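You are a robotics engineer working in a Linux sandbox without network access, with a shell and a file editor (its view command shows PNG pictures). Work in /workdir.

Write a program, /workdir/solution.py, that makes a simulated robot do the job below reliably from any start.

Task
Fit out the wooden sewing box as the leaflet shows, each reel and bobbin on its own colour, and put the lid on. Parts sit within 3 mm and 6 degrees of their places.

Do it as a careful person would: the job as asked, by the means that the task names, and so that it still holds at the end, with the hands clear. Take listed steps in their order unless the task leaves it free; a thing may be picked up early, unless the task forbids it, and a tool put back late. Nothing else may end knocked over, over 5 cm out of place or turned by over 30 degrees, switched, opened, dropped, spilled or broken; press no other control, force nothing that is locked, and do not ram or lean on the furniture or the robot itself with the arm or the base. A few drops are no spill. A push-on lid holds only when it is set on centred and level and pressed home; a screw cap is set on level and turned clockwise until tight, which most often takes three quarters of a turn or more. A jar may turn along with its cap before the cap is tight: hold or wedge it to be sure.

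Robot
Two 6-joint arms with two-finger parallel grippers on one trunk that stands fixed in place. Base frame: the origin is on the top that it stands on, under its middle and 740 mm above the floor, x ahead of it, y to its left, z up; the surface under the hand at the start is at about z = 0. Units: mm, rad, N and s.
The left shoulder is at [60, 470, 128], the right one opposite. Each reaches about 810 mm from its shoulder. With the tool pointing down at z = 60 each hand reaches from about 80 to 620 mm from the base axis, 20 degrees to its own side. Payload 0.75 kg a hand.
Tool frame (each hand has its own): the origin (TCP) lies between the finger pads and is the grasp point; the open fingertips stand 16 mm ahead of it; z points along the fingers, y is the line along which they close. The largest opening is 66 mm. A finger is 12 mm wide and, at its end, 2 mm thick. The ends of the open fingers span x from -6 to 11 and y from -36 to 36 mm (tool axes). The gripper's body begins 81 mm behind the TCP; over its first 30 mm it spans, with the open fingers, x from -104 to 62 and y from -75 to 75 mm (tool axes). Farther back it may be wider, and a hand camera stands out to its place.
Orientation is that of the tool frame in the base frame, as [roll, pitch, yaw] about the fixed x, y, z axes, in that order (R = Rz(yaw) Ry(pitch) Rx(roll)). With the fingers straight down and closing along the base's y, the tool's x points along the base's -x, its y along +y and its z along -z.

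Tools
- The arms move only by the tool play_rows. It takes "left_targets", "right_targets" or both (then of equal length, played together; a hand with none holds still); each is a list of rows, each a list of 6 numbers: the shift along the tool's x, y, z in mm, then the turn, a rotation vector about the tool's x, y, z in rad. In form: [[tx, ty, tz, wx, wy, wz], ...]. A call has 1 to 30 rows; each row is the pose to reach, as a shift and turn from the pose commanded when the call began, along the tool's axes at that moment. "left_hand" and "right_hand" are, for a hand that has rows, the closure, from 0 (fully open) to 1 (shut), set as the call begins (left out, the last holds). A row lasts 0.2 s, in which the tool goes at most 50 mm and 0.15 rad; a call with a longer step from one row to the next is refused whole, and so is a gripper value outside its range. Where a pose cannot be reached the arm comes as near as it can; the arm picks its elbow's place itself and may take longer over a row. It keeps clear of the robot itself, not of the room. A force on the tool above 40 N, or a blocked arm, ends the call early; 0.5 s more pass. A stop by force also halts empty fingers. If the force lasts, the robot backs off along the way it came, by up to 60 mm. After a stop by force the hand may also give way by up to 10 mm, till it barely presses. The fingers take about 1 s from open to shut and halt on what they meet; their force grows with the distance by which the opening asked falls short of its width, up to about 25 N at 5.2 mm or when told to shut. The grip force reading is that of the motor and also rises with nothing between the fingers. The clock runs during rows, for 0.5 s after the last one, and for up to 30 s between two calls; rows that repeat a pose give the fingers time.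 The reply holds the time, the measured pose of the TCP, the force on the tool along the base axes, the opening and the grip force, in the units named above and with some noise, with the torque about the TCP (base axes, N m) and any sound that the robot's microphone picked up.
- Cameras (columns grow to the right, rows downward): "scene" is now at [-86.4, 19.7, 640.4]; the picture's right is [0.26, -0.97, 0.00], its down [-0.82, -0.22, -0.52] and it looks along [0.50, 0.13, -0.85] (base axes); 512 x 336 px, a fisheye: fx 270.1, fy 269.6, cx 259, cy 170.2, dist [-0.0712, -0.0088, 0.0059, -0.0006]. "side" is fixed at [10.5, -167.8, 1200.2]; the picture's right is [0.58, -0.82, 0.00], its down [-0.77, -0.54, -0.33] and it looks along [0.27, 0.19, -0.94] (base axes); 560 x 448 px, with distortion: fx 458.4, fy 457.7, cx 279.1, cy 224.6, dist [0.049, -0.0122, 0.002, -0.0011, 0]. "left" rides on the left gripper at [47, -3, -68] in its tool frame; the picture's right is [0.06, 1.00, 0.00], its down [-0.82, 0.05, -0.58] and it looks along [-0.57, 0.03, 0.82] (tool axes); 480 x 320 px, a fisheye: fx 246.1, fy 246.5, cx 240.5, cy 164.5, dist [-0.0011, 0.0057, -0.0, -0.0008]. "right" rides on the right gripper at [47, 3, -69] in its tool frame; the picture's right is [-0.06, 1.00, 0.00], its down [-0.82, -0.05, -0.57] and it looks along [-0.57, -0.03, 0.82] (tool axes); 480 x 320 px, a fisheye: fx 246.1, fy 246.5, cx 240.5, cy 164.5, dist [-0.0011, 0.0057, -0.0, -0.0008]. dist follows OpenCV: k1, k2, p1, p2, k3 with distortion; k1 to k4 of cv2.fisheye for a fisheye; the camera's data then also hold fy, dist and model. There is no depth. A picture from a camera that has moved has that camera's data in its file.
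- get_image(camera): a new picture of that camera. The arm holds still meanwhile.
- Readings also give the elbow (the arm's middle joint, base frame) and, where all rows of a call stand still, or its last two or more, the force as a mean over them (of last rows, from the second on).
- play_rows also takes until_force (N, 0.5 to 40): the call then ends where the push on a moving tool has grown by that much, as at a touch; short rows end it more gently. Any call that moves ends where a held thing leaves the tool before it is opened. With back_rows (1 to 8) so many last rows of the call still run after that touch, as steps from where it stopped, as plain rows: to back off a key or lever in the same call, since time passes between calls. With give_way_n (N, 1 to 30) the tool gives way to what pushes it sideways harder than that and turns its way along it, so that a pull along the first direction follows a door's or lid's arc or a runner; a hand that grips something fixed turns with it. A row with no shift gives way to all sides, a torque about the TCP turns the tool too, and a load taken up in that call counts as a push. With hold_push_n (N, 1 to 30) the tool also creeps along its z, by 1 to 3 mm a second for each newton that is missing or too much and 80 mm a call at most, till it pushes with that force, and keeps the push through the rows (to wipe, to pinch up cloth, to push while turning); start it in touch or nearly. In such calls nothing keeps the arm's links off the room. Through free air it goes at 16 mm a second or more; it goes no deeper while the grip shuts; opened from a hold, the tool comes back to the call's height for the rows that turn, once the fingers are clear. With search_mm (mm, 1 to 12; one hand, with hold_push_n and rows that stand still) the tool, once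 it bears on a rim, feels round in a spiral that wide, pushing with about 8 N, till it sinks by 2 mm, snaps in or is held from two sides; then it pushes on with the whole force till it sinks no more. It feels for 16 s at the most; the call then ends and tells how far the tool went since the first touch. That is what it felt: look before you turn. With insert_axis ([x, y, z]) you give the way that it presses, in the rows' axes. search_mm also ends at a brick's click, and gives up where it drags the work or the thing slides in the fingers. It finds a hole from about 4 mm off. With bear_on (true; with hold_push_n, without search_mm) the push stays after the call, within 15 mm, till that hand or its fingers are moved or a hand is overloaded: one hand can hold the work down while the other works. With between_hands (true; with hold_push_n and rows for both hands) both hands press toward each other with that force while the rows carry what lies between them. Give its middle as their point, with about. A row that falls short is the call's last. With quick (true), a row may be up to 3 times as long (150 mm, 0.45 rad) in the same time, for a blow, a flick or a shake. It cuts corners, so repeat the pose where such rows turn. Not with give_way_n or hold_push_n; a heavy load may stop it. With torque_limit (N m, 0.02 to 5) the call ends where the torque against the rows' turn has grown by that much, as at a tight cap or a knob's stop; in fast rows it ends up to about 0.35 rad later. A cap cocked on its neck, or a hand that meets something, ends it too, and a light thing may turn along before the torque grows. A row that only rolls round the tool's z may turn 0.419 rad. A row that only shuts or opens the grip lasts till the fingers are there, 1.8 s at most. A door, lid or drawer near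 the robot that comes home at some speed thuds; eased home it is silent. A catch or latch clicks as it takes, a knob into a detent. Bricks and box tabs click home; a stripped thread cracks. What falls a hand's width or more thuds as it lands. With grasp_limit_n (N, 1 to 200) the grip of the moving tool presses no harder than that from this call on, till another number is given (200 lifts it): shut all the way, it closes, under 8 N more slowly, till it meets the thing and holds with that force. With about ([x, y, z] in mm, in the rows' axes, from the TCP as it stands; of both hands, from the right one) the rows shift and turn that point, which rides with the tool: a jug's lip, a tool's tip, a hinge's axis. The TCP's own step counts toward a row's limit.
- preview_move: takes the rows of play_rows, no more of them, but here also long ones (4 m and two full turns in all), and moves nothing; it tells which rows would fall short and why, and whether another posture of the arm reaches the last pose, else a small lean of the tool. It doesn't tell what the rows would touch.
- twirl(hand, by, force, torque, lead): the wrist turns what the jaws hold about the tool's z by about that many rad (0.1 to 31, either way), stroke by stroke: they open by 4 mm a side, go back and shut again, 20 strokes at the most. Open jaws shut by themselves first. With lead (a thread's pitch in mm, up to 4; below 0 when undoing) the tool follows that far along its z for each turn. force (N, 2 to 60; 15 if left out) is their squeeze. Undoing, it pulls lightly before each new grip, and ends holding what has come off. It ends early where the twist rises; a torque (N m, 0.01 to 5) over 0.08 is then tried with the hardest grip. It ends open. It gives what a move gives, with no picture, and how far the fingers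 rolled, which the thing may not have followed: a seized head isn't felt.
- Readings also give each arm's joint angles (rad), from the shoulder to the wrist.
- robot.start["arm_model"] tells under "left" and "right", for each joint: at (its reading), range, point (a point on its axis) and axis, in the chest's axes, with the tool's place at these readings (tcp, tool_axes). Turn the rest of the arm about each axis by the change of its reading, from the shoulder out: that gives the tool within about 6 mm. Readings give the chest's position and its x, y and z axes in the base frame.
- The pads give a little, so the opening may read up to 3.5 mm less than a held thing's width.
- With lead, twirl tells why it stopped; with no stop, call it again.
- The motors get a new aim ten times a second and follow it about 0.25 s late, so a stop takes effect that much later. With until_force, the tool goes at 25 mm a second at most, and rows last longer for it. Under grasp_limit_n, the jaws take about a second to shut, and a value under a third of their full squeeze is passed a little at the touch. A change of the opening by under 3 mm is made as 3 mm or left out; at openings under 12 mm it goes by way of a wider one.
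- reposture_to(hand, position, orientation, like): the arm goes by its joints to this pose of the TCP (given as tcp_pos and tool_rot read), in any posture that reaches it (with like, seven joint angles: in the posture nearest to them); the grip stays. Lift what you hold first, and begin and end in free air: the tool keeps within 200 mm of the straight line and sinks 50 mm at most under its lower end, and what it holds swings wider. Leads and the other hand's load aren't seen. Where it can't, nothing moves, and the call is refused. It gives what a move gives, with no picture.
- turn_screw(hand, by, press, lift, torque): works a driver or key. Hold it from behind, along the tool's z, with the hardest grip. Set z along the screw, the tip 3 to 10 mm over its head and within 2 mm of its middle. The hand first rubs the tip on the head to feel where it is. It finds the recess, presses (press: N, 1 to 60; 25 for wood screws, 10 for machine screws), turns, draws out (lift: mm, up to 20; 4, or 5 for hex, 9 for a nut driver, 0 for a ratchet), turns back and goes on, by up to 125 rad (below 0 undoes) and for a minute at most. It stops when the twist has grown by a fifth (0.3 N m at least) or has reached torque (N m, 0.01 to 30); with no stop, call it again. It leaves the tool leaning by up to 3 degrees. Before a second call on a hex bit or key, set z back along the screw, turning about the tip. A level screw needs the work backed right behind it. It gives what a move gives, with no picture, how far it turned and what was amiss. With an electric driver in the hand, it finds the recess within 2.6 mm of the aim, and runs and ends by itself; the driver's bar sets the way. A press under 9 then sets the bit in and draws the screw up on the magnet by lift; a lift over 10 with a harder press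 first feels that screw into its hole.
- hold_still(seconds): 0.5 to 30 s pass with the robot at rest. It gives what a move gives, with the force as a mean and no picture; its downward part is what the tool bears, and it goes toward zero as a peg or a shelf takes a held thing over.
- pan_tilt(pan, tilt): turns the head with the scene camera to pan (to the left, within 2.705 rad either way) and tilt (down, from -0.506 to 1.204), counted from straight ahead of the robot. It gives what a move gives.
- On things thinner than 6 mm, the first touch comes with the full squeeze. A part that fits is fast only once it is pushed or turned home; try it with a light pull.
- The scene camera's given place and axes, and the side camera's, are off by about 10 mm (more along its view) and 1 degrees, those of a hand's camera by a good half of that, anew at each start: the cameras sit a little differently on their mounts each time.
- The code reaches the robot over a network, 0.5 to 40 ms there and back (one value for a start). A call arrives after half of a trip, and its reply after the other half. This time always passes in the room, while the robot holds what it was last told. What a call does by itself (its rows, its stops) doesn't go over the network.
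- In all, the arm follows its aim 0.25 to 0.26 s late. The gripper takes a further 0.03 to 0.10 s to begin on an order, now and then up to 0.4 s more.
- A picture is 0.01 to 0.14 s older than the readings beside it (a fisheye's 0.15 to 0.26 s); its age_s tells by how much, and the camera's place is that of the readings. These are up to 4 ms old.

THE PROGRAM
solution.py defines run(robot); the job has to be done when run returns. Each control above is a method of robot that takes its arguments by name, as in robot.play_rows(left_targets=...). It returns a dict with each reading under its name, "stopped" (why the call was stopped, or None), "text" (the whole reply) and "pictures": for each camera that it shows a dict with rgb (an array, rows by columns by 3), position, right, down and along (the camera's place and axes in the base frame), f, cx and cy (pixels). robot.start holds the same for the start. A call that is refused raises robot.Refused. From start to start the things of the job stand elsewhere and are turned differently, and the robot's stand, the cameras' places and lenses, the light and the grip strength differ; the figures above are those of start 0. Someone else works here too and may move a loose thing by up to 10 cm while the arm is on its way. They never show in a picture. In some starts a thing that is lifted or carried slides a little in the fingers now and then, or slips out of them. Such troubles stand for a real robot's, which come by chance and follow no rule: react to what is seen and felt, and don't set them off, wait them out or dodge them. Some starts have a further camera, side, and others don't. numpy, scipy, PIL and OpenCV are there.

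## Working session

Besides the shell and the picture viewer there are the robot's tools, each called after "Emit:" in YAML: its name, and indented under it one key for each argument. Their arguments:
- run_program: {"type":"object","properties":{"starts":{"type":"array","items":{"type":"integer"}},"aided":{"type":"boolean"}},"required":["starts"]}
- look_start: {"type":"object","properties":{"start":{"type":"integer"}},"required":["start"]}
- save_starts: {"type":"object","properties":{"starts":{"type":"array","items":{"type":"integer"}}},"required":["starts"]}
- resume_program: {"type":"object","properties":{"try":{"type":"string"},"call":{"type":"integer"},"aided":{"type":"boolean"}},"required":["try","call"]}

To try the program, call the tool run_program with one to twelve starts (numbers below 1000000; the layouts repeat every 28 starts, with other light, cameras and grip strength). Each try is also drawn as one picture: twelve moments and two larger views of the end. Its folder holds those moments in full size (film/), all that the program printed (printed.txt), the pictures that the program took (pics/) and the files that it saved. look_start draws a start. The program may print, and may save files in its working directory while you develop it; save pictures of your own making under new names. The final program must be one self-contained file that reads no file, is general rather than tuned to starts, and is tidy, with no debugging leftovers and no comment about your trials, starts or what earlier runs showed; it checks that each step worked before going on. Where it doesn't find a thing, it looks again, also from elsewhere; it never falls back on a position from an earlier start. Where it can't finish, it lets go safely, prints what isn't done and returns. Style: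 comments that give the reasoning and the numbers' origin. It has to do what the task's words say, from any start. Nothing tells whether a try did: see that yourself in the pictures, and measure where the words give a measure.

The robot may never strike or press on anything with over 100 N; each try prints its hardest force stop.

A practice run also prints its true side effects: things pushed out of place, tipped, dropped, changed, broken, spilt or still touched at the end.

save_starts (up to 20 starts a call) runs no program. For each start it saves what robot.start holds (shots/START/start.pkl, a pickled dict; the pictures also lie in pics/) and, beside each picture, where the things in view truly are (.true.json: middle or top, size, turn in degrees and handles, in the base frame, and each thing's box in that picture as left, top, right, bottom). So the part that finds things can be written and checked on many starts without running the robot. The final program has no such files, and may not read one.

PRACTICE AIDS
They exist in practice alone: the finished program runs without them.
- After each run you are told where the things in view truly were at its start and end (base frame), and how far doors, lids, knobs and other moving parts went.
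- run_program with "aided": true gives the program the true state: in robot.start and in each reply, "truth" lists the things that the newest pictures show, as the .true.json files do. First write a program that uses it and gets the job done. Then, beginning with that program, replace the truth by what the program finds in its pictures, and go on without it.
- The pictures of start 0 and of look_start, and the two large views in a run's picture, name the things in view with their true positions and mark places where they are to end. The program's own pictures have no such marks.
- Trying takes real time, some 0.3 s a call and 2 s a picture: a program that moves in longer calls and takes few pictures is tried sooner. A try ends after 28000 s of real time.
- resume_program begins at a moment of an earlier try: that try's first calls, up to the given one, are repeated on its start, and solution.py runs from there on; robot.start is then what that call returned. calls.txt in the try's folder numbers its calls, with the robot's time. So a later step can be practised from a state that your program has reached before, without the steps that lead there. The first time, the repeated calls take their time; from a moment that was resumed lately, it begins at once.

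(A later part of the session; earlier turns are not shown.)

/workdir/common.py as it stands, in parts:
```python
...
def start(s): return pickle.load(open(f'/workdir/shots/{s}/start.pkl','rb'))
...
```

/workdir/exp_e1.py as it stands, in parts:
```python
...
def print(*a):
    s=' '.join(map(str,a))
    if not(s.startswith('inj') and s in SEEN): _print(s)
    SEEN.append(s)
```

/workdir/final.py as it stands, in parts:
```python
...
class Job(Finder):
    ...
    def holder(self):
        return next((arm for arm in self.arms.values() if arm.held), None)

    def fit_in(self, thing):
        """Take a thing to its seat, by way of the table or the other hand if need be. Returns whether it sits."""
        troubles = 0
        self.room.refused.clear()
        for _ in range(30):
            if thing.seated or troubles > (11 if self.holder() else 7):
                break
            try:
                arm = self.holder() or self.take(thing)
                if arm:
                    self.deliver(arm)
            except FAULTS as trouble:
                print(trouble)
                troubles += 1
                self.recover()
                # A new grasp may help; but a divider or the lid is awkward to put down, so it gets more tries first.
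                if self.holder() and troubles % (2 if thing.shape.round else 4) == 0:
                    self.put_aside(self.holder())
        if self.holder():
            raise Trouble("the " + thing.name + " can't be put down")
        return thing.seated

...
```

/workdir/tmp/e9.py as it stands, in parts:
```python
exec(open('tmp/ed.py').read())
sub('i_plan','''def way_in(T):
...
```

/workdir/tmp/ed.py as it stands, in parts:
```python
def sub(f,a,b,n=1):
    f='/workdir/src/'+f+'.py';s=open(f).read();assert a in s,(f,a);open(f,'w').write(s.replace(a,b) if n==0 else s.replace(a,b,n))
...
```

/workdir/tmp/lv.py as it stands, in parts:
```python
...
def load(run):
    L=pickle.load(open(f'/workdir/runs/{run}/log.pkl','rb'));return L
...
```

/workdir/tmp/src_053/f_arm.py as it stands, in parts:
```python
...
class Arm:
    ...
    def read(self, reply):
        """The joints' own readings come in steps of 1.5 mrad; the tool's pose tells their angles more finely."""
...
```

```bash
cd /workdir && sed -n 52,90p src/h_room.py; grep -n "def line" -A14 src/f_arm.py; grep -n "def sync" -A10 src/f_arm.py
```

```text
def clearances(shape, T, P, radii):
    """For each set of balls in P (sets x balls x 3), its distance from each solid of a shape, up to 30 mm."""
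    S, Q = np.array(shape.solids), apply(inv(T), np.nan_to_num(P))
    half = S[:, 3:6] + S[:, 6:] * (1, 1, 0)
    reach = radii[:, None] + 30
    sets, balls = np.nonzero(((Q > (S[:, :3] - half).min(0) - reach) & (Q < (S[:, :3] + half).max(0) + reach)).all(2))
    result = np.full((len(P), len(S)), 30.0)
    if len(sets):
        x, y, z = (np.abs(Q[sets, balls, k:k + 1] - S[:, k]).astype(np.float32) - S[:, k + 3].astype(np.float32)
                   for k in range(3))
        level = np.hypot(np.maximum(x, 0), np.maximum(y, 0)) + np.minimum(np.maximum(x, y), 0) - np.float32(S[:, 6])
        d = np.hypot(np.maximum(level, 0), np.maximum(z, 0)) + np.minimum(np.maximum(level, z), 0)
        which, first = np.unique(sets, return_index=True)
        result[which] = np.minimum(np.minimum.reduceat(d - radii[balls, None], first), 30)
    return result


class Room:
    def __init__(self, rig):
        self.rig, self.kit = rig, kit()
        self.box, self.rack = Thing("box", BOX), Thing("rack", RACK)
        self.board, self.leaflet = Thing("board", BOARD), Thing("leaflet", LEAFLET)
        self.walls, self.refused = {}, []
        # By how many mm the fingers open wider than a part, and a plan may cut into the hand's spare room;
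        # and whether the part is in a corner, where grasps are sought more finely.
        self.gap, self.daring, self.cornered = 15, 0, False
        # The table, and the mast of the robot's head, which leans back from its foot.
        self.ground = Shape().solid((-900, 900), (-900, 900), (-100, 0))
        self.ground.post(10, 0, (0, 130), 52).post(-20, 0, (0, 700), 45)
        self.feet = Shape().turned(10, 0, [(52, 0), (52, 30), (30, 30), (30, 300), (0, 300)], BLACK, 1)
        for x, y, _ in SHOULDER.values():
            self.feet.post(x, y, (0, 8), 102).post(x, y, (0, 75), 67).post(x, y, (0, 190), 62)
            self.feet.turned(x, y, [(102, 0), (102, 8), (67, 8), (62, 190), (0, 190)], BLACK, 1)

    def things(self, but=()):
        """All things whose places are known; what sits in the box goes with it."""
        self.box.T = self.rig.box()
176:    def line(self, T, speed=30, rest=0, **options):
177-        """Go straight to T. What the joints now lag by more than expected, they are taken to keep."""
178-        here = self.tool
179-        d = gap(T, here)
180-        n = int(max(norm(d[:3]) / 10, norm(d[3:]) / 0.05)) + 2
181-        path = self.joints(np.array([step(here, d * k) for k in np.linspace(0, 1, n)]))
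182-        bias = np.clip(self.q - self.aim - self.lag(self.q, self.way), -0.004, 0.004)
183-        self.follow(path, speed, rest, bias / 2, **options)
184-
185-    def come_down(self, T, way=UP):
186-        """Go to T by way of 7 mm above it: that takes up the joints' friction as creeping down will need it."""
187-        self.line(shifted(T, 7 * way), 20)
188-        self.line(T, 8, 3)
189-
190-    def creep(self, frame, goal, stride=1.0, sway=0.0):
119:    def sync(self):
120-        """Give the arm an aim outright: rows count from the last aim, which a stop leaves unknown.
121-
122-        If the robot refuses, where the arm stands is taken for its aim till after the next move."""
123-        self.aim = self.q - self.lag(self.q, 0)
124-        T = chain(self.side, self.aim)[0]
125-        try:
126-            self.read(self.robot.reposture_to(
127-                hand=self.side, position=T[:3, 3].tolist(),
128-                orientation=Rotation.from_matrix(T[:3, :3]).as_euler("xyz").tolist(),
129-                like=np.insert(self.aim * SENSE[self.side], 2, 0).tolist()))
```

Emit:
resume_program:
  try: "055_start221"
  call: 857
  aided: true

```text
start 221: the program ran to its end; ended at 5188 s after 2070 calls; force stops 0; side effects: none; picture: runs/056_start221/film.png
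truly, at the start (base frame, mm): wooden sewing box middle [269.0, 24.0, 34.0], turned 172.0 degrees; long divider middle [300.0, -200.0, 30.0], turned -8.0 degrees; short divider middle [305.0, -168.0, 30.0], turned -8.0 degrees; short divider middle [309.0, -136.0, 30.0], turned -8.0 degrees; red cotton reel middle [199.0, 214.0, 22.0], turned 0.0 degrees; red plastic bobbin middle [354.0, 265.0, 21.0], turned -90.0 degrees; blue cotton reel middle [90.0, 257.0, 22.0], turned -27.0 degrees; blue plastic bobbin middle [354.0, 445.0, 21.0], turned -90.0 degrees; green cotton reel middle [603.0, 388.0, 22.0], turned 155.0 degrees; green plastic bobbin middle [354.0, 385.0, 21.0], turned -90.0 degrees; yellow cotton reel middle [457.0, 7.0, 22.0], turned -89.0 degrees; yellow plastic bobbin middle [354.0, 325.0, 21.0], turned -90.0 degrees; pincushion middle [364.0, 192.0, 18.0], turned -121.0 degrees; round tape measure middle [400.0, 542.0, 11.0], turned 40.0 degrees; silver thimble middle [214.0, 536.0, 11.0], turned -114.0 degrees; needle case middle [271.0, 174.0, 25.0], turned 120.0 degrees
truly, at the end (base frame, mm): wooden sewing box middle [269.0, 24.0, 34.0], turned 172.0 degrees; long divider middle [269.0, 23.0, 32.0], turned 172.0 degrees; short divider middle [225.0, 30.0, 32.0], turned 82.0 degrees; short divider middle [312.0, 18.0, 32.0], turned 82.0 degrees; red cotton reel middle [369.0, -35.0, 32.0], turned 49.0 degrees; red plastic bobbin middle [278.0, -42.0, 44.0], turned 32.0 degrees; blue cotton reel middle [155.0, -5.0, 32.0], turned -33.0 degrees; blue plastic bobbin middle [246.0, 2.0, 44.0], turned -85.0 degrees; green cotton reel middle [195.0, -10.0, 32.0], turned -16.0 degrees; green plastic bobbin middle [283.0, -4.0, 44.0], turned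 -111.0 degrees; yellow cotton reel middle [330.0, -29.0, 32.0], turned -65.0 degrees; yellow plastic bobbin middle [241.0, -37.0, 44.0], turned 6.0 degrees; pincushion middle [361.0, 54.0, 28.0], turned 152.0 degrees; round tape measure middle [187.0, 80.0, 21.0], turned 151.0 degrees; silver thimble middle [300.0, 62.0, 53.0], turned -93.0 degrees; needle case middle [266.0, 68.0, 45.0], turned 151.0 degrees
needle seated? False
no hand can get at the needle case
no hand can get at the needle case
no hand can get at the needle case
no hand can get at the needle case
no hand can get at the needle case
no hand can get at the needle case
no hand can get at the needle case
no hand can get at the needle case
stopped in row 2 (left hand): the held thing left the tool; the commanded pose is now the measured one
the thimble is not to be found
the thimble is not to be found
the thimble is not to be found
no hand can get at the thimble
no hand can get at the thimble
no hand can get at the thimble
no hand can get at the thimble
the needle case is not to be found
the needle case is not to be found
no hand can get at the needle case
no hand can get at the needle case
no hand can get at the needle case
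no hand can get at the needle case
no hand can get at the needle case
no hand can get at the needle case
no hand can get at the thimble
no hand can get at the thimble
no hand can get at the thimble
no hand can get at the thimble
no hand can get at the thimble
no hand can get at the thimble
no hand can get at the thimble
no hand can get at the thimble
['needle case', 'thimble', 'lid']
cpu 2177 pictures 435
```

```bash
cd /workdir; cp tmp/solution_053_final.py solution.py; grep -n "sits needle\|study needle\|== needle\|TROUBLE\|refit needle\|preview refused\|refused" runs/056_start221/notes.txt | cut -c1-150 | head -40; diff <(cat tmp/src_053/*.py) <(cat src/*.py)
```

```text
38: 20 sits needle case 2 132 0.40 0.27 2.25 0.57 1.61
40: 21 sits needle case 3 227 0.30 0.24 2.47 4.25 3.38
42: 22 sits needle case 4 257 0.33 0.32 0.91 0.36 0.20
45: 25 study needle case [0.3 0.5 0.5] 1.57 [228.5  74.8  19. ]
63: 37 study needle case [0.5 0.5 0.5] 1.40 [241.5  75.5  38.7]
118: 64 study needle case [0.5 0.5 0.6] 1.54 [533.8 -72.3   8.8]
119: 64 TROUBLE Trouble('no hand can get at the needle case')
122: 67 study needle case [0.5 0.6 0.5] 1.53 [538.8 -72.5   8.8]
123: 67 TROUBLE Trouble('no hand can get at the needle case')
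126: 70 study needle case [0.5 0.6 0.5] 1.62 [533.7 -20.1  13. ]
127: 70 TROUBLE Trouble('no hand can get at the needle case')
130: 73 study needle case [0.5 0.6 0.5] 1.59 [534.  -21.3  13. ]
131: 73 TROUBLE Trouble('no hand can get at the needle case')
134: 76 study needle case [0.5 0.5 0.6] 1.49 [534.3 -67.6   8.8]
135: 76 TROUBLE Trouble('no hand can get at the needle case')
138: 79 study needle case [0.5 0.6 0.6] 1.42 [531.5 -75.2   8.9]
139: 79 TROUBLE Trouble('no hand can get at the needle case')
142: 82 study needle case [0.5 0.5 0.6] 1.43 [531.7 -97.1   8.9]
143: 82 TROUBLE Trouble('no hand can get at the needle case')
146: 85 study needle case [0.6 0.6 0.6] 1.41 [ 531.5 -101.3    9. ]
147: 85 TROUBLE Trouble('no hand can get at the needle case')
161: 93 TROUBLE Trouble('stopped in row 2 (left hand): the held thing left the tool; the commanded pose is now the measured one')
230:134 TROUBLE Trouble('the thimble is not to be found')
265:151 TROUBLE Trouble('the thimble is not to be found')
351:198 TROUBLE Trouble('the thimble is not to be found')
435:246 preview refused 63.70
436:246 preview refused 64.45
437:246 preview refused 55.03
438:246 preview refused 58.71
439:246 preview refused 58.99
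440:246 preview refused 61.78
441:246 preview refused 63.67
442:246 preview refused 64.07
443:246 preview refused 64.20
444:246 preview refused 64.40
445:246 preview refused 64.96
446:246 preview refused 65.83
447:246 preview refused 67.44
448:246 preview refused 67.87
449:246 preview refused 68.92
704c704
<         self.seated = self.handled = False
---
>         self.seated, self.handled, self.doubts = False, False, 0
1817,1818c1817,1820
<     def measure_load(self, arm, helper=None, fresh=False):
<         """Look at what the hand holds. Returns the pictures; the helper's shows a long thing from the side."""
---
>     def measure_load(self, arm, helper=None, fresh=False, pushed=False):
>         """Look at what the hand holds. Returns the pictures; the helper's shows a long thing from the side.
> 
>         fresh: it has just been taken. pushed: it may have met something since it was last measured."""
1842,1844c1844,1849
<             moved = max((self.fit(thing, views, guess, loose, (8, 5, 3, 2), T) for T in begins), key=lambda f: f.share)
<             if moved.share > max(kept.share + 0.2, 0.55):
<                 fit = moved
---
>             fits = [self.fit(thing, views, guess, loose, (8, 5, 3, 2), T) for T in begins]
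>             # A round part's outline changes little as it swings, and it is too light to swing without a push.
>             doubt = 0 if fresh or not part.round else 0.15 if pushed else 1
>             merits = [f.share - doubt * (lean(inv(guess) @ f.T) > 0.1) for f in fits]
>             if max(merits) > max(kept.share + 0.2, 0.55):
>                 fit = fits[np.argmax(merits)]
2090a2096,2099
>         if thing.name == "needle case" and norm(place[:2] - seat[:2, 3]) < 30:
>             # It is long enough to lie across its socket and the thimble's post, which are of a height.
>             poses += [seat @ lying_pose(part, (-x, 0, POST_TOP - FLOOR), yaw)
>                       for x in (0, 5, 10, 15) for yaw in (0, np.pi)]
2632c2641
<             self.measure_load(arm, helper)
---
>             self.measure_load(arm, helper, pushed=attempt > 0)
2731c2740,2741
<         if there and within and fit.count > 20 and fit.share > 0.45:
---
>         # Tipped on its post, the thimble still has half of its edges about in place: it has to have most of them.
>         if there and within and fit.count > 20 and fit.share > (0.68 if part.shiny else 0.45):
2748c2758,2759
<             if count >= len(first) and len(views) > (part.width > 40):
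---
>             # Nor does one tell the top of the needle case from its round end, if it lies over its socket.
>             if count >= len(first) and len(views) > (part.width > 40 or part.dull):
2751a2763,2765
>         # Colour says little of the needle case and the thimble, so a doubt counts against them, but only twice.
>         if verdict is None and (part.dull or part.shiny) and thing.doubts < 2:
>             verdict, thing.doubts = False, thing.doubts + 1
2784c2798
<                     self.measure_load(arm)
---
>                     self.measure_load(arm, pushed=True)
```

```bash
cd /workdir && for d in runs/04[4-9]_* runs/05[0-5]_*; do tail -1 $d/calls.txt | awk '{print int($2)}'; done | sort -n | tr '\n' ' '; echo; grep -n "def read" -A12 src/f_arm.py; grep -n "time_s" src/*.py; cat head.txt | head -40
```

```text
10 16 212 1002 1024 1041 1058 1059 1063 1081 1082 1089 1089 1093 1099 1100 1101 1109 1109 1113 1119 1120 1123 1135 1139 1145 1148 1155 1157 1157 1158 1160 1181 1182 1184 1186 1192 1204 1211 1228 1233 1236 1240 1255 1259 1260 1269 1286 1287 1297 1304 1312 1325 1335 1335 1341 1345 1372 1381 1406 1442 1467 1494 1565 1573 1600 1620 1636 
95:    def read(self, reply):
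96-        """The joints' own readings come in steps of 1.5 mrad; the tool's pose tells their angles more finely."""
97-        side = self.side
98-        coarse = np.array(reply[side + "_joint angles"])[JOINTS] * SENSE[side]
99-        R = Rotation.from_euler("xyz", reply[side + "_tool_rot"]).as_matrix()
100-        fine = joints_for(side, pose(reply[side + "_tcp_pos"], R))
101-        self.q = fine if norm(fine - coarse) < 0.03 else coarse
102-        self.width, self.force = reply[side + "_grip_width"], np.array(reply[side + "_force"])
103-
104-    @property
105-    def tool(self):
106-        return self.tweak @ self.rig.tool(self.side, self.q)
107-
"""Fit out the sewing box in the leaflet's order, and put its lid on.

Every thing is known as a small drawing in three dimensions, which is searched for in the pictures and
then fitted to their edges. The readings misplace a hand by some mm and degrees, far more than the
slots and pegs allow, so the box itself serves as the gauge: each picture of it corrects the arm.
For each thing the program
  1. plans a grasp that clears all else, both where the thing is and at its seat (by way of the table
     or the other hand if there is none),
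  2. looks again on the way down, since things get moved, and checks the fingers' opening,
  3. measures how the thing sits in the fingers, since it may slide there,
  4. lowers it in strides of 1 mm, and tries again if it is held up,
  5. looks whether it sits, and takes it anew if it doesn't.
Units are mm and rad; poses are in the base frame unless said otherwise.
"""
```

```bash
cd /workdir && cat > tmp/x.py <<'EOF'
exec(open('tmp/ed.py').read())
sub('f_arm','''        self.width, self.force = reply[side + "_grip_width"], np.array(reply[side + "_force"])
''','''        self.width, self.force = reply[side + "_grip_width"], np.array(reply[side + "_force"])
        self.time = reply.get("time_s", 0)
''')
sub('l_job','''            if thing.seated or troubles > (11 if self.holder() else 7):
                break
''','''            # Sixteen things at about a minute each: after three times as long, more tries are of no use.
            late = max(arm.time for arm in self.arms.values()) > 3000
            if thing.seated or troubles > (11 if self.holder() else 0 if late else 7):
                break
''')
EOF
./py tmp/x.py; grep -n "self.read(" src/f_arm.py; sed -n 80,94p src/f_arm.py; ./mkfinal; python tmp/lint.py; python -c "
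import pickle,glob;print([k for k in pickle.load(open(glob.glob('shots/*/start.pkl')[0],'rb'))][:6])"; cp final.py solution.py; cp final.py tmp/solution_057_final.py
```

```text
91:        self.read(robot.start)
127:            self.read(self.robot.reposture_to(
145:            self.read(reply)

# A freak picture or pose may upset the arithmetic: that is handled like any other step that fails.
FAULTS = (Trouble, ValueError, IndexError, cv2.error)


class Arm:
    def __init__(self, robot, rig, side):
        self.robot, self.rig, self.side = robot, rig, side
        self.tweak, self.mate, self.plan = np.eye(4), None, None
        # What the hand holds, and that thing's pose in the tool's axes: now, and as first measured.
        self.held, self.hold, self.first_hold = None, np.eye(4), np.eye(4)
        self.read(robot.start)
        self.aim = self.q.copy()
        self.way, self.rested, self.synced = np.zeros(6), 3, False

2856 final.py
0
unused def run

['stopped', 'text', 'time_s', 'left_tcp_pos', 'left_tool_rot', 'left_force']
python3.13: No module named pyflakes
```

Emit:
run_program:
  starts: [249,224,226,229,231,232,233,234,235,236,237,238]

```text
start 249: the program ran to its end; ended at 1009 s after 1012 calls; force stops 0; side effects: none; picture: runs/057_start249/film.png
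truly, at the start (base frame, mm): wooden sewing box middle [269.0, 24.0, 34.0], turned 172.0 degrees; long divider middle [300.0, -200.0, 30.0], turned -8.0 degrees; short divider middle [304.0, -168.0, 30.0], turned -8.0 degrees; short divider middle [309.0, -136.0, 30.0], turned -8.0 degrees; red cotton reel middle [199.0, 214.0, 22.0], turned 0.0 degrees; red plastic bobbin middle [354.0, 265.0, 21.0], turned -90.0 degrees; blue cotton reel middle [90.0, 257.0, 22.0], turned -27.0 degrees; blue plastic bobbin middle [354.0, 445.0, 21.0], turned -90.0 degrees; green cotton reel middle [603.0, 388.0, 22.0], turned 155.0 degrees; green plastic bobbin middle [354.0, 385.0, 21.0], turned -90.0 degrees; yellow cotton reel middle [457.0, 6.0, 22.0], turned -89.0 degrees; yellow plastic bobbin middle [354.0, 325.0, 21.0], turned -90.0 degrees; pincushion middle [364.0, 192.0, 18.0], turned -121.0 degrees; round tape measure middle [400.0, 541.0, 11.0], turned 40.0 degrees; silver thimble middle [214.0, 536.0, 11.0], turned -114.0 degrees; needle case middle [271.0, 174.0, 25.0], turned 120.0 degrees
truly, at the end (base frame, mm): wooden sewing box middle [269.0, 23.0, 34.0], turned 172.0 degrees; long divider middle [269.0, 24.0, 32.0], turned 172.0 degrees; short divider middle [225.0, 30.0, 32.0], turned 82.0 degrees; short divider middle [312.0, 17.0, 32.0], turned 82.0 degrees; red cotton reel middle [370.0, -36.0, 32.0], turned 36.0 degrees; red plastic bobbin middle [279.0, -42.0, 44.0], turned 35.0 degrees; blue cotton reel middle [156.0, -5.0, 32.0], turned -34.0 degrees; blue plastic bobbin middle [246.0, 2.0, 44.0], turned -87.0 degrees; green cotton reel middle [195.0, -10.0, 32.0], turned -23.0 degrees; green plastic bobbin middle [284.0, -4.0, 44.0], turned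 -103.0 degrees; yellow cotton reel middle [330.0, -30.0, 32.0], turned -83.0 degrees; yellow plastic bobbin middle [241.0, -36.0, 44.0], turned -39.0 degrees; pincushion middle [361.0, 54.0, 28.0], turned 155.0 degrees; round tape measure middle [188.0, 80.0, 21.0], turned 150.0 degrees; silver thimble middle [296.0, 65.0, 41.0], turned -122.0 degrees; needle case middle [254.0, 69.0, 35.0], turned -174.0 degrees
the lid has been moved
The box is fitted out and its lid is on.

start 224: the program ran to its end; ended at 1105 s after 1092 calls; force stops 0; side effects: none; picture: runs/057_start224/film.png
truly, at the start (base frame, mm): wooden sewing box middle [238.0, 85.0, 34.0], turned -5.0 degrees; long divider middle [296.0, -140.0, 30.0], turned -13.0 degrees; short divider middle [303.0, -109.0, 30.0], turned -13.0 degrees; short divider middle [310.0, -78.0, 30.0], turned -13.0 degrees; red cotton reel middle [151.0, 360.0, 22.0], turned -7.0 degrees; red plastic bobbin middle [354.0, 265.0, 21.0], turned -90.0 degrees; blue cotton reel middle [444.0, 389.0, 30.0], turned 32.0 degrees; blue plastic bobbin middle [354.0, 445.0, 21.0], turned -90.0 degrees; green cotton reel middle [229.0, 552.0, 22.0], turned -65.0 degrees; green plastic bobbin middle [354.0, 385.0, 21.0], turned -90.0 degrees; yellow cotton reel middle [560.0, 431.0, 22.0], turned 176.0 degrees; yellow plastic bobbin middle [354.0, 325.0, 21.0], turned -90.0 degrees; pincushion middle [282.0, 443.0, 26.0], turned -90.0 degrees; round tape measure middle [471.0, -34.0, 11.0], turned 32.0 degrees; silver thimble middle [292.0, 556.0, 11.0], turned -156.0 degrees; needle case middle [440.0, 257.0, 33.0], turned 51.0 degrees
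truly, at the end (base frame, mm): wooden sewing box middle [238.0, 85.0, 34.0], turned -5.0 degrees; long divider middle [238.0, 85.0, 32.0], turned 175.0 degrees; short divider middle [282.0, 81.0, 32.0], turned 85.0 degrees; short divider middle [194.0, 89.0, 32.0], turned -95.0 degrees; red cotton reel middle [134.0, 139.0, 32.0], turned 31.0 degrees; red plastic bobbin middle [225.0, 149.0, 44.0], turned -147.0 degrees; blue cotton reel middle [349.0, 119.0, 32.0], turned 42.0 degrees; blue plastic bobbin middle [259.0, 109.0, 44.0], turned -105.0 degrees; green cotton reel middle [310.0, 123.0, 32.0], turned -12.0 degrees; green plastic bobbin middle [221.0, 112.0, 44.0], turned -107.0 degrees; yellow cotton reel middle [174.0, 135.0, 32.0], turned -9.0 degrees; yellow plastic bobbin middle [263.0, 147.0, 44.0], turned -157.0 degrees; pincushion middle [146.0, 51.0, 28.0], turned 157.0 degrees; round tape measure middle [323.0, 33.0, 21.0], turned 39.0 degrees; silver thimble middle [214.0, 44.0, 41.0], turned -103.0 degrees; needle case middle [255.0, 40.0, 35.0], turned 74.0 degrees
The box is fitted out and its lid is on.

start 226: the program ran to its end; ended at 1180 s after 1124 calls; force stops 0; side effects: none; picture: runs/057_start226/film.png
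truly, at the start (base frame, mm): wooden sewing box middle [269.0, 54.0, 34.0], turned -147.0 degrees; long divider middle [395.0, -231.0, 30.0], turned -4.0 degrees; short divider middle [397.0, -199.0, 30.0], turned -4.0 degrees; short divider middle [399.0, -167.0, 30.0], turned -4.0 degrees; red cotton reel middle [465.0, 266.0, 22.0], turned 176.0 degrees; red plastic bobbin middle [354.0, 265.0, 21.0], turned -90.0 degrees; blue cotton reel middle [145.0, 268.0, 22.0], turned 52.0 degrees; blue plastic bobbin middle [354.0, 445.0, 21.0], turned -90.0 degrees; green cotton reel middle [219.0, 284.0, 22.0], turned 38.0 degrees; green plastic bobbin middle [354.0, 385.0, 21.0], turned -90.0 degrees; yellow cotton reel middle [508.0, 371.0, 22.0], turned 18.0 degrees; yellow plastic bobbin middle [354.0, 325.0, 21.0], turned -90.0 degrees; pincushion middle [251.0, 488.0, 23.0], turned 34.0 degrees; round tape measure middle [401.0, 568.0, 11.0], turned -125.0 degrees; silver thimble middle [293.0, 573.0, 11.0], turned -83.0 degrees; needle case middle [515.0, 422.0, 25.0], turned 73.0 degrees
truly, at the end (base frame, mm): wooden sewing box middle [269.0, 54.0, 34.0], turned -147.0 degrees; long divider middle [269.0, 54.0, 32.0], turned 33.0 degrees; short divider middle [232.0, 30.0, 32.0], turned 123.0 degrees; short divider middle [305.0, 78.0, 32.0], turned 123.0 degrees; red cotton reel middle [383.0, 76.0, 32.0], turned 60.0 degrees; red plastic bobbin middle [319.0, 12.0, 44.0], turned -73.0 degrees; blue cotton reel middle [202.0, -42.0, 32.0], turned 55.0 degrees; blue plastic bobbin middle [266.0, 23.0, 44.0], turned -147.0 degrees; green cotton reel middle [235.0, -20.0, 32.0], turned -33.0 degrees; green plastic bobbin middle [298.0, 43.0, 44.0],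 turned -147.0 degrees; yellow cotton reel middle [350.0, 54.0, 32.0], turned 22.0 degrees; yellow plastic bobbin middle [287.0, -9.0, 44.0], turned -133.0 degrees; pincushion middle [319.0, 138.0, 28.0], turned -143.0 degrees; round tape measure middle [172.0, 42.0, 21.0], turned -74.0 degrees; silver thimble middle [262.0, 102.0, 41.0], turned 11.0 degrees; needle case middle [228.0, 79.0, 35.0], turned -71.0 degrees
stopped in row 16 (right hand): the held thing left the tool; the commanded pose is now the measured one
The box is fitted out and its lid is on.

start 229: the program ran to its end; ended at 1260 s after 1170 calls; force stops 0; side effects: none; picture: runs/057_start229/film.png
truly, at the start (base frame, mm): wooden sewing box middle [272.0, 1.0, 34.0], turned -92.0 degrees; long divider middle [358.0, -277.0, 30.0], turned -4.0 degrees; short divider middle [360.0, -245.0, 30.0], turned -4.0 degrees; short divider middle [362.0, -213.0, 30.0], turned -4.0 degrees; red cotton reel middle [257.0, 378.0, 30.0], turned 80.0 degrees; red plastic bobbin middle [304.0, 215.0, 21.0], turned -90.0 degrees; blue cotton reel middle [166.0, 380.0, 14.0], turned -85.0 degrees; blue plastic bobbin middle [304.0, 395.0, 21.0], turned -90.0 degrees; green cotton reel middle [68.0, 127.0, 22.0], turned -22.0 degrees; green plastic bobbin middle [304.0, 335.0, 21.0], turned -90.0 degrees; yellow cotton reel middle [420.0, 100.0, 22.0], turned -133.0 degrees; yellow plastic bobbin middle [304.0, 275.0, 21.0], turned -90.0 degrees; pincushion middle [524.0, 360.0, 18.0], turned 108.0 degrees; round tape measure middle [357.0, 462.0, 11.0], turned 52.0 degrees; silver thimble middle [448.0, 294.0, 11.0], turned -7.0 degrees; needle case middle [216.0, 330.0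, 33.0], turned -32.0 degrees
truly, at the end (base frame, mm): wooden sewing box middle [272.0, 1.0, 34.0], turned -92.0 degrees; long divider middle [272.0, 1.0, 32.0], turned 88.0 degrees; short divider middle [270.0, -43.0, 32.0], turned 178.0 degrees; short divider middle [274.0, 46.0, 32.0], turned 178.0 degrees; red cotton reel middle [320.0, 107.0, 32.0], turned 80.0 degrees; red plastic bobbin middle [335.0, 18.0, 44.0], turned -34.0 degrees; blue cotton reel middle [311.0, -108.0, 32.0], turned -36.0 degrees; blue plastic bobbin middle [295.0, -19.0, 44.0], turned -170.0 degrees; green cotton reel middle [313.0, -68.0, 32.0], turned 102.0 degrees; green plastic bobbin middle [297.0, 20.0, 44.0], turned -169.0 degrees; yellow cotton reel middle [318.0, 68.0, 32.0], turned 149.0 degrees; yellow plastic bobbin middle [334.0, -20.0, 44.0], turned 165.0 degrees; pincushion middle [232.0, 89.0, 28.0], turned 73.0 degrees; round tape measure middle [225.0, -84.0, 21.0], turned -13.0 degrees; silver thimble middle [228.0, 22.0, 41.0], turned -113.0 degrees; needle case middle [227.0, -18.0, 35.0], turned 8.0 degrees
the green reel has been moved
The box is fitted out and its lid is on.

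start 231: the program ran to its end; ended at 1216 s after 1220 calls; force stops 0; side effects: none; picture: runs/057_start231/film.png
truly, at the start (base frame, mm): wooden sewing box middle [192.0, -8.0, 34.0], turned -84.0 degrees; long divider middle [416.0, -251.0, 30.0], turned -4.0 degrees; short divider middle [419.0, -219.0, 30.0], turned -4.0 degrees; short divider middle [421.0, -187.0, 30.0], turned -4.0 degrees; red cotton reel middle [145.0, 175.0, 22.0], turned -58.0 degrees; red plastic bobbin middle [359.0, 208.0, 21.0], turned -90.0 degrees; blue cotton reel middle [329.0, 441.0, 22.0], turned -29.0 degrees; blue plastic bobbin middle [357.0, 388.0, 21.0], turned -90.0 degrees; green cotton reel middle [144.0, 327.0, 22.0], turned -166.0 degrees; green plastic bobbin middle [358.0, 328.0, 21.0], turned -90.0 degrees; yellow cotton reel middle [436.0, 14.0, 22.0], turned 79.0 degrees; yellow plastic bobbin middle [358.0, 268.0, 21.0], turned -90.0 degrees; pincushion middle [527.0, 354.0, 18.0], turned -169.0 degrees; round tape measure middle [286.0, 212.0, 19.0], turned -90.0 degrees; silver thimble middle [456.0, 62.0, 11.0], turned -109.0 degrees; needle case middle [212.0, 299.0, 9.0], turned -84.0 degrees
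truly, at the end (base frame, mm): wooden sewing box middle [192.0, -8.0, 34.0], turned -84.0 degrees; long divider middle [191.0, -8.0, 32.0], turned 96.0 degrees; short divider middle [195.0, -52.0, 32.0], turned -174.0 degrees; short divider middle [187.0, 36.0, 32.0], turned -174.0 degrees; red cotton reel middle [225.0, 103.0, 32.0], turned 10.0 degrees; red plastic bobbin middle [252.0, 17.0, 44.0], turned -25.0 degrees; blue cotton reel middle [246.0, -111.0, 32.0], turned -112.0 degrees; blue plastic bobbin middle [218.0, -25.0, 44.0], turned -68.0 degrees; green cotton reel middle [242.0, -72.0, 32.0], turned -55.0 degrees; green plastic bobbin middle [214.0, 13.0, 44.0], turned -26.0 degrees; yellow cotton reel middle [228.0, 64.0, 32.0], turned 54.0 degrees; yellow plastic bobbin middle [256.0, -21.0, 44.0], turned -25.0 degrees; pincushion middle [137.0, 76.0, 28.0], turned -10.0 degrees; round tape measure middle [155.0, -100.0, 21.0], turned -173.0 degrees; silver thimble middle [145.0, 8.0, 41.0], turned 47.0 degrees; needle case middle [150.0, -32.0, 35.0], turned -60.0 degrees
The box is fitted out and its lid is on.

start 232: the program ran to its end; ended at 1063 s after 1070 calls; force stops 0; side effects: none; picture: runs/057_start232/film.png
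truly, at the start (base frame, mm): wooden sewing box middle [229.0, 61.0, 34.0], turned 170.0 degrees; long divider middle [330.0, -205.0, 30.0], turned -12.0 degrees; short divider middle [336.0, -173.0, 30.0], turned -12.0 degrees; short divider middle [343.0, -142.0, 30.0], turned -12.0 degrees; red cotton reel middle [429.0, -24.0, 22.0], turned -79.0 degrees; red plastic bobbin middle [354.0, 265.0, 21.0], turned -90.0 degrees; blue cotton reel middle [577.0, 361.0, 22.0], turned -70.0 degrees; blue plastic bobbin middle [354.0, 445.0, 21.0], turned -90.0 degrees; green cotton reel middle [518.0, 453.0, 22.0], turned -104.0 degrees; green plastic bobbin middle [354.0, 385.0, 21.0], turned -90.0 degrees; yellow cotton reel middle [445.0, 446.0, 30.0], turned -56.0 degrees; yellow plastic bobbin middle [354.0, 325.0, 21.0], turned -90.0 degrees; pincushion middle [273.0, 479.0, 26.0], turned 14.0 degrees; round tape measure middle [258.0, 255.0, 19.0], turned 41.0 degrees; silver thimble middle [167.0, 274.0, 11.0], turned 107.0 degrees; needle case middle [453.0, 106.0, 25.0], turned 26.0 degrees
truly, at the end (base frame, mm): wooden sewing box middle [229.0, 62.0, 34.0], turned 170.0 degrees; long divider middle [229.0, 62.0, 32.0], turned -10.0 degrees; short divider middle [186.0, 69.0, 32.0], turned -100.0 degrees; short divider middle [273.0, 54.0, 32.0], turned 80.0 degrees; red cotton reel middle [327.0, -1.0, 32.0], turned -136.0 degrees; red plastic bobbin middle [236.0, -4.0, 44.0], turned -166.0 degrees; blue cotton reel middle [115.0, 38.0, 32.0], turned 125.0 degrees; blue plastic bobbin middle [206.0, 41.0, 44.0], turned 167.0 degrees; green cotton reel middle [155.0, 31.0, 32.0], turned 69.0 degrees; green plastic bobbin middle [244.0, 34.0, 44.0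], turned -69.0 degrees; yellow cotton reel middle [288.0, 6.0, 32.0], turned -66.0 degrees; yellow plastic bobbin middle [199.0, 4.0, 44.0], turned -178.0 degrees; pincushion middle [324.0, 90.0, 28.0], turned -132.0 degrees; round tape measure middle [150.0, 121.0, 21.0], turned -43.0 degrees; silver thimble middle [258.0, 102.0, 41.0], turned 157.0 degrees; needle case middle [218.0, 108.0, 35.0], turned -90.0 degrees
The box is fitted out and its lid is on.

start 233: the program ran to its end; ended at 1114 s after 1161 calls; force stops 0; side effects: none; picture: runs/057_start233/film.png
truly, at the start (base frame, mm): wooden sewing box middle [241.0, 6.0, 34.0], turned 32.0 degrees; long divider middle [230.0, -263.0, 30.0], turned -12.0 degrees; short divider middle [237.0, -231.0, 30.0], turned -12.0 degrees; short divider middle [243.0, -200.0, 30.0], turned -12.0 degrees; red cotton reel middle [444.0, 360.0, 22.0], turned -31.0 degrees; red plastic bobbin middle [304.0, 215.0, 21.0], turned -90.0 degrees; blue cotton reel middle [128.0, 265.0, 22.0], turned 119.0 degrees; blue plastic bobbin middle [304.0, 395.0, 21.0], turned -90.0 degrees; green cotton reel middle [289.0, 544.0, 22.0], turned -10.0 degrees; green plastic bobbin middle [304.0, 335.0, 21.0], turned -90.0 degrees; yellow cotton reel middle [478.0, 260.0, 22.0], turned -167.0 degrees; yellow plastic bobbin middle [304.0, 275.0, 21.0], turned -90.0 degrees; pincushion middle [224.0, 408.0, 26.0], turned -147.0 degrees; round tape measure middle [198.0, 219.0, 19.0], turned -113.0 degrees; silver thimble middle [390.0, 319.0, 19.0], turned -170.0 degrees; needle case middle [339.0, 525.0, 25.0], turned -2.0 degrees
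truly, at the end (base frame, mm): wooden sewing box middle [241.0, 6.0, 34.0], turned 32.0 degrees; long divider middle [242.0, 6.0, 32.0], turned 32.0 degrees; short divider middle [279.0, 29.0, 32.0], turned 122.0 degrees; short divider middle [204.0, -18.0, 32.0], turned 122.0 degrees; red cotton reel middle [127.0, -14.0, 32.0], turned -174.0 degrees; red plastic bobbin middle [192.0, 50.0, 44.0], turned -23.0 degrees; blue cotton reel middle [310.0, 100.0, 32.0], turned -3.0 degrees; blue plastic bobbin middle [245.0, 37.0, 44.0], turned -109.0 degrees; green cotton reel middle [276.0, 79.0, 32.0], turned 67.0 degrees; green plastic bobbin middle [212.0, 17.0, 44.0], turned -28.0 degrees; yellow cotton reel middle [160.0, 7.0, 32.0], turned 73.0 degrees; yellow plastic bobbin middle [224.0, 70.0, 44.0], turned -105.0 degrees; pincushion middle [191.0, -80.0, 28.0], turned -101.0 degrees; round tape measure middle [340.0, 15.0, 21.0], turned 9.0 degrees; silver thimble middle [248.0, -42.0, 41.0], turned 85.0 degrees; needle case middle [282.0, -21.0, 35.0], turned 98.0 degrees
the arm was held back
The box is fitted out and its lid is on.

start 234: the program ran to its end; ended at 1445 s after 1324 calls; force stops 0; side effects: none; picture: runs/057_start234/film.png
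truly, at the start (base frame, mm): wooden sewing box middle [320.0, -33.0, 34.0], turned -172.0 degrees; long divider middle [332.0, -251.0, 30.0], turned -6.0 degrees; short divider middle [335.0, -219.0, 30.0], turned -6.0 degrees; short divider middle [338.0, -187.0, 30.0], turned -6.0 degrees; red cotton reel middle [430.0, 492.0, 22.0], turned 23.0 degrees; red plastic bobbin middle [354.0, 215.0, 21.0], turned -90.0 degrees; blue cotton reel middle [116.0, 103.0, 22.0], turned -158.0 degrees; blue plastic bobbin middle [354.0, 395.0, 21.0], turned -90.0 degrees; green cotton reel middle [346.0, 148.0, 14.0], turned 177.0 degrees; green plastic bobbin middle [354.0, 335.0, 21.0], turned -90.0 degrees; yellow cotton reel middle [456.0, 131.0, 22.0], turned -66.0 degrees; yellow plastic bobbin middle [354.0, 275.0, 21.0], turned -90.0 degrees; pincushion middle [118.0, 219.0, 18.0], turned 105.0 degrees; round tape measure middle [236.0, 411.0, 18.0], turned -129.0 degrees; silver thimble middle [252.0, 262.0, 19.0], turned 93.0 degrees; needle case middle [208.0, 338.0, 9.0], turned -89.0 degrees
truly, at the end (base frame, mm): wooden sewing box middle [319.0, -33.0, 34.0], turned -172.0 degrees; long divider middle [319.0, -33.0, 32.0], turned 8.0 degrees; short divider middle [276.0, -39.0, 32.0], turned 98.0 degrees; short divider middle [363.0, -27.0, 32.0], turned 98.0 degrees; red cotton reel middle [433.0, -62.0, 32.0], turned -30.0 degrees; red plastic bobbin middle [347.0, -93.0, 44.0], turned -31.0 degrees; blue cotton reel middle [219.0, -91.0, 32.0], turned -150.0 degrees; blue plastic bobbin middle [304.0, -60.0, 44.0], turned -69.0 degrees; green cotton reel middle [258.0, -86.0, 32.0], turned 133.0 degrees; green plastic bobbin middle [341.0, -55.0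, 44.0], turned -125.0 degrees; yellow cotton reel middle [393.0, -68.0, 32.0], turned -160.0 degrees; yellow plastic bobbin middle [309.0, -98.0, 44.0], turned -155.0 degrees; pincushion middle [401.0, 23.0, 28.0], turned -29.0 degrees; round tape measure middle [226.0, -1.0, 21.0], turned -19.0 degrees; silver thimble middle [334.0, 14.0, 41.0], turned -154.0 degrees; needle case middle [294.0, 7.0, 35.0], turned -3.0 degrees
the yellow reel has been moved
The box is fitted out and its lid is on.

start 235: the program ran to its end; ended at 1211 s after 1123 calls; force stops 0; side effects: none; picture: runs/057_start235/film.png
truly, at the start (base frame, mm): wooden sewing box middle [206.0, 35.0, 34.0], turned 93.0 degrees; long divider middle [364.0, -207.0, 30.0], turned 0.0 degrees; short divider middle [364.0, -175.0, 30.0], turned 0.0 degrees; short divider middle [364.0, -143.0, 30.0], turned 0.0 degrees; red cotton reel middle [433.0, 276.0, 30.0], turned 174.0 degrees; red plastic bobbin middle [354.0, 265.0, 21.0], turned -90.0 degrees; blue cotton reel middle [230.0, 550.0, 22.0], turned -35.0 degrees; blue plastic bobbin middle [354.0, 445.0, 21.0], turned -90.0 degrees; green cotton reel middle [387.0, 113.0, 22.0], turned 150.0 degrees; green plastic bobbin middle [354.0, 385.0, 21.0], turned -90.0 degrees; yellow cotton reel middle [414.0, 521.0, 14.0], turned 176.0 degrees; yellow plastic bobbin middle [354.0, 325.0, 21.0], turned -90.0 degrees; pincushion middle [571.0, 372.0, 18.0], turned -89.0 degrees; round tape measure middle [430.0, -30.0, 11.0], turned -165.0 degrees; silver thimble middle [486.0, 208.0, 11.0], turned 167.0 degrees; needle case middle [144.0, 319.0, 25.0], turned 125.0 degrees
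truly, at the end (base frame, mm): wooden sewing box middle [206.0, 35.0, 34.0], turned 93.0 degrees; long divider middle [206.0, 35.0, 32.0], turned 93.0 degrees; short divider middle [204.0, 79.0, 32.0], turned 3.0 degrees; short divider middle [209.0, -9.0, 32.0], turned -177.0 degrees; red cotton reel middle [168.0, -75.0, 32.0], turned 59.0 degrees; red plastic bobbin middle [144.0, 13.0, 44.0], turned 129.0 degrees; blue cotton reel middle [156.0, 141.0, 32.0], turned -92.0 degrees; blue plastic bobbin middle [180.0, 53.0, 44.0], turned 80.0 degrees; green cotton reel middle [158.0, 101.0, 32.0], turned 78.0 degrees; green plastic bobbin middle [182.0, 15.0, 44.0], turned 138.0 degrees; yellow cotton reel middle [165.0, -35.0, 32.0], turned 45.0 degrees; yellow plastic bobbin middle [142.0, 50.0, 44.0], turned -133.0 degrees; pincushion middle [254.0, -50.0, 28.0], turned -54.0 degrees; round tape measure middle [245.0, 126.0, 21.0], turned -62.0 degrees; silver thimble middle [251.0, 17.0, 41.0], turned 125.0 degrees; needle case middle [248.0, 57.0, 35.0], turned -160.0 degrees
the blue reel has been moved
The box is fitted out and its lid is on.

start 236: the program ran to its end; ended at 1210 s after 1201 calls; force stops 0; side effects: none; picture: runs/057_start236/film.png
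truly, at the start (base frame, mm): wooden sewing box middle [378.0, 55.0, 34.0], turned -80.0 degrees; long divider middle [252.0, -209.0, 30.0], turned 2.0 degrees; short divider middle [251.0, -177.0, 30.0], turned 2.0 degrees; short divider middle [250.0, -145.0, 30.0], turned 2.0 degrees; red cotton reel middle [136.0, 296.0, 22.0], turned -18.0 degrees; red plastic bobbin middle [354.0, 265.0, 21.0], turned -90.0 degrees; blue cotton reel middle [477.0, 286.0, 22.0], turned -166.0 degrees; blue plastic bobbin middle [354.0, 445.0, 21.0], turned -90.0 degrees; green cotton reel middle [312.0, 388.0, 30.0], turned -17.0 degrees; green plastic bobbin middle [354.0, 385.0, 21.0], turned -90.0 degrees; yellow cotton reel middle [568.0, 481.0, 22.0], turned 117.0 degrees; yellow plastic bobbin middle [354.0, 325.0, 21.0], turned -90.0 degrees; pincushion middle [518.0, 360.0, 18.0], turned 150.0 degrees; round tape measure middle [135.0, 171.0, 11.0], turned 57.0 degrees; silver thimble middle [229.0, 25.0, 11.0], turned 106.0 degrees; needle case middle [203.0, 486.0, 25.0], turned -54.0 degrees
truly, at the end (base frame, mm): wooden sewing box middle [377.0, 55.0, 34.0], turned -80.0 degrees; long divider middle [377.0, 55.0, 32.0], turned -80.0 degrees; short divider middle [385.0, 12.0, 32.0], turned -170.0 degrees; short divider middle [369.0, 99.0, 32.0], turned 10.0 degrees; red cotton reel middle [402.0, 169.0, 32.0], turned 99.0 degrees; red plastic bobbin middle [436.0, 85.0, 44.0], turned -36.0 degrees; blue cotton reel middle [439.0, -44.0, 32.0], turned 165.0 degrees; blue plastic bobbin middle [405.0, 41.0, 44.0], turned 13.0 degrees; green cotton reel middle [432.0, -4.0, 32.0], turned -137.0 degrees; green plastic bobbin middle [399.0, 78.0, 44.0],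 turned -159.0 degrees; yellow cotton reel middle [409.0, 130.0, 32.0], turned 41.0 degrees; yellow plastic bobbin middle [442.0, 48.0, 44.0], turned -91.0 degrees; pincushion middle [319.0, 133.0, 28.0], turned 97.0 degrees; round tape measure middle [349.0, -39.0, 21.0], turned 86.0 degrees; silver thimble middle [330.0, 66.0, 41.0], turned 11.0 degrees; needle case middle [337.0, 28.0, 35.0], turned 1.0 degrees
the green reel has been moved
The box is fitted out and its lid is on.

start 237: the program ran to its end; ended at 1074 s after 1056 calls; force stops 0; side effects: none; picture: runs/057_start237/film.png
truly, at the start (base frame, mm): wooden sewing box middle [218.0, 20.0, 34.0], turned -5.0 degrees; long divider middle [364.0, -207.0, 30.0], turned 0.0 degrees; short divider middle [364.0, -175.0, 30.0], turned 0.0 degrees; short divider middle [364.0, -143.0, 30.0], turned 0.0 degrees; red cotton reel middle [534.0, 417.0, 22.0], turned -156.0 degrees; red plastic bobbin middle [354.0, 265.0, 21.0], turned -90.0 degrees; blue cotton reel middle [159.0, 299.0, 22.0], turned 125.0 degrees; blue plastic bobbin middle [354.0, 445.0, 21.0], turned -90.0 degrees; green cotton reel middle [158.0, 361.0, 22.0], turned 28.0 degrees; green plastic bobbin middle [354.0, 385.0, 21.0], turned -90.0 degrees; yellow cotton reel middle [582.0, 350.0, 22.0], turned -128.0 degrees; yellow plastic bobbin middle [354.0, 325.0, 21.0], turned -90.0 degrees; pincushion middle [479.0, 532.0, 18.0], turned 95.0 degrees; round tape measure middle [233.0, 249.0, 17.0], turned 18.0 degrees; silver thimble middle [536.0, 299.0, 11.0], turned 172.0 degrees; needle case middle [249.0, 319.0, 33.0], turned 154.0 degrees
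truly, at the end (base frame, mm): wooden sewing box middle [218.0, 20.0, 34.0], turned -5.0 degrees; long divider middle [218.0, 20.0, 32.0], turned -5.0 degrees; short divider middle [262.0, 17.0, 32.0], turned 85.0 degrees; short divider middle [174.0, 24.0, 32.0], turned 85.0 degrees; red cotton reel middle [114.0, 73.0, 32.0], turned 34.0 degrees; red plastic bobbin middle [204.0, 84.0, 44.0], turned -153.0 degrees; blue cotton reel middle [329.0, 55.0, 32.0], turned -81.0 degrees; blue plastic bobbin middle [240.0, 43.0, 44.0], turned -83.0 degrees; green cotton reel middle [290.0, 58.0, 32.0], turned 82.0 degrees; green plastic bobbin middle [201.0, 47.0, 44.0], turned -19.0 degrees; yellow cotton reel middle [154.0, 70.0, 32.0], turned 68.0 degrees; yellow plastic bobbin middle [242.0, 81.0, 44.0], turned 143.0 degrees; pincushion middle [125.0, -18.0, 28.0], turned -46.0 degrees; round tape measure middle [303.0, -32.0, 21.0], turned 110.0 degrees; silver thimble middle [195.0, -23.0, 41.0], turned 45.0 degrees; needle case middle [234.0, -26.0, 35.0], turned 14.0 degrees
the lid has been moved
The box is fitted out and its lid is on.

start 238: the program ran to its end; ended at 1318 s after 1248 calls; force stops 0; side effects: none; picture: runs/057_start238/film.png
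truly, at the start (base frame, mm): wooden sewing box middle [262.0, 41.0, 34.0], turned -82.0 degrees; long divider middle [364.0, -207.0, 30.0], turned 0.0 degrees; short divider middle [364.0, -175.0, 30.0], turned 0.0 degrees; short divider middle [364.0, -143.0, 30.0], turned 0.0 degrees; red cotton reel middle [557.0, 317.0, 22.0], turned 7.0 degrees; red plastic bobbin middle [336.0, 285.0, 21.0], turned -90.0 degrees; blue cotton reel middle [462.0, 363.0, 14.0], turned 89.0 degrees; blue plastic bobbin middle [334.0, 465.0, 21.0], turned -90.0 degrees; green cotton reel middle [346.0, 556.0, 22.0], turned -73.0 degrees; green plastic bobbin middle [335.0, 405.0, 21.0], turned -90.0 degrees; yellow cotton reel middle [427.0, 162.0, 22.0], turned -140.0 degrees; yellow plastic bobbin middle [335.0, 345.0, 21.0], turned -90.0 degrees; pincushion middle [268.0, 520.0, 21.0], turned 76.0 degrees; round tape measure middle [216.0, 282.0, 18.0], turned -91.0 degrees; silver thimble middle [230.0, 394.0, 19.0], turned -14.0 degrees; needle case middle [177.0, 223.0, 25.0], turned -38.0 degrees
truly, at the end (base frame, mm): wooden sewing box middle [262.0, 41.0, 34.0], turned -82.0 degrees; long divider middle [262.0, 41.0, 32.0], turned 98.0 degrees; short divider middle [269.0, -3.0, 32.0], turned -172.0 degrees; short divider middle [256.0, 85.0, 32.0], turned -172.0 degrees; red cotton reel middle [290.0, 154.0, 32.0], turned 25.0 degrees; red plastic bobbin middle [322.0, 69.0, 44.0], turned -41.0 degrees; blue cotton reel middle [321.0, -60.0, 32.0], turned 26.0 degrees; blue plastic bobbin middle [290.0, 26.0, 44.0], turned 178.0 degrees; green cotton reel middle [315.0, -20.0, 32.0], turned -95.0 degrees; green plastic bobbin middle [284.0, 64.0, 44.0], turned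 -73.0 degrees; yellow cotton reel middle [296.0, 115.0, 32.0], turned -178.0 degrees; yellow plastic bobbin middle [327.0, 32.0, 44.0], turned -82.0 degrees; pincushion middle [205.0, 123.0, 28.0], turned -144.0 degrees; round tape measure middle [231.0, -53.0, 21.0], turned -119.0 degrees; silver thimble middle [216.0, 54.0, 41.0], turned -96.0 degrees; needle case middle [222.0, 15.0, 35.0], turned -57.0 degrees
The box is fitted out and its lid is on.
```

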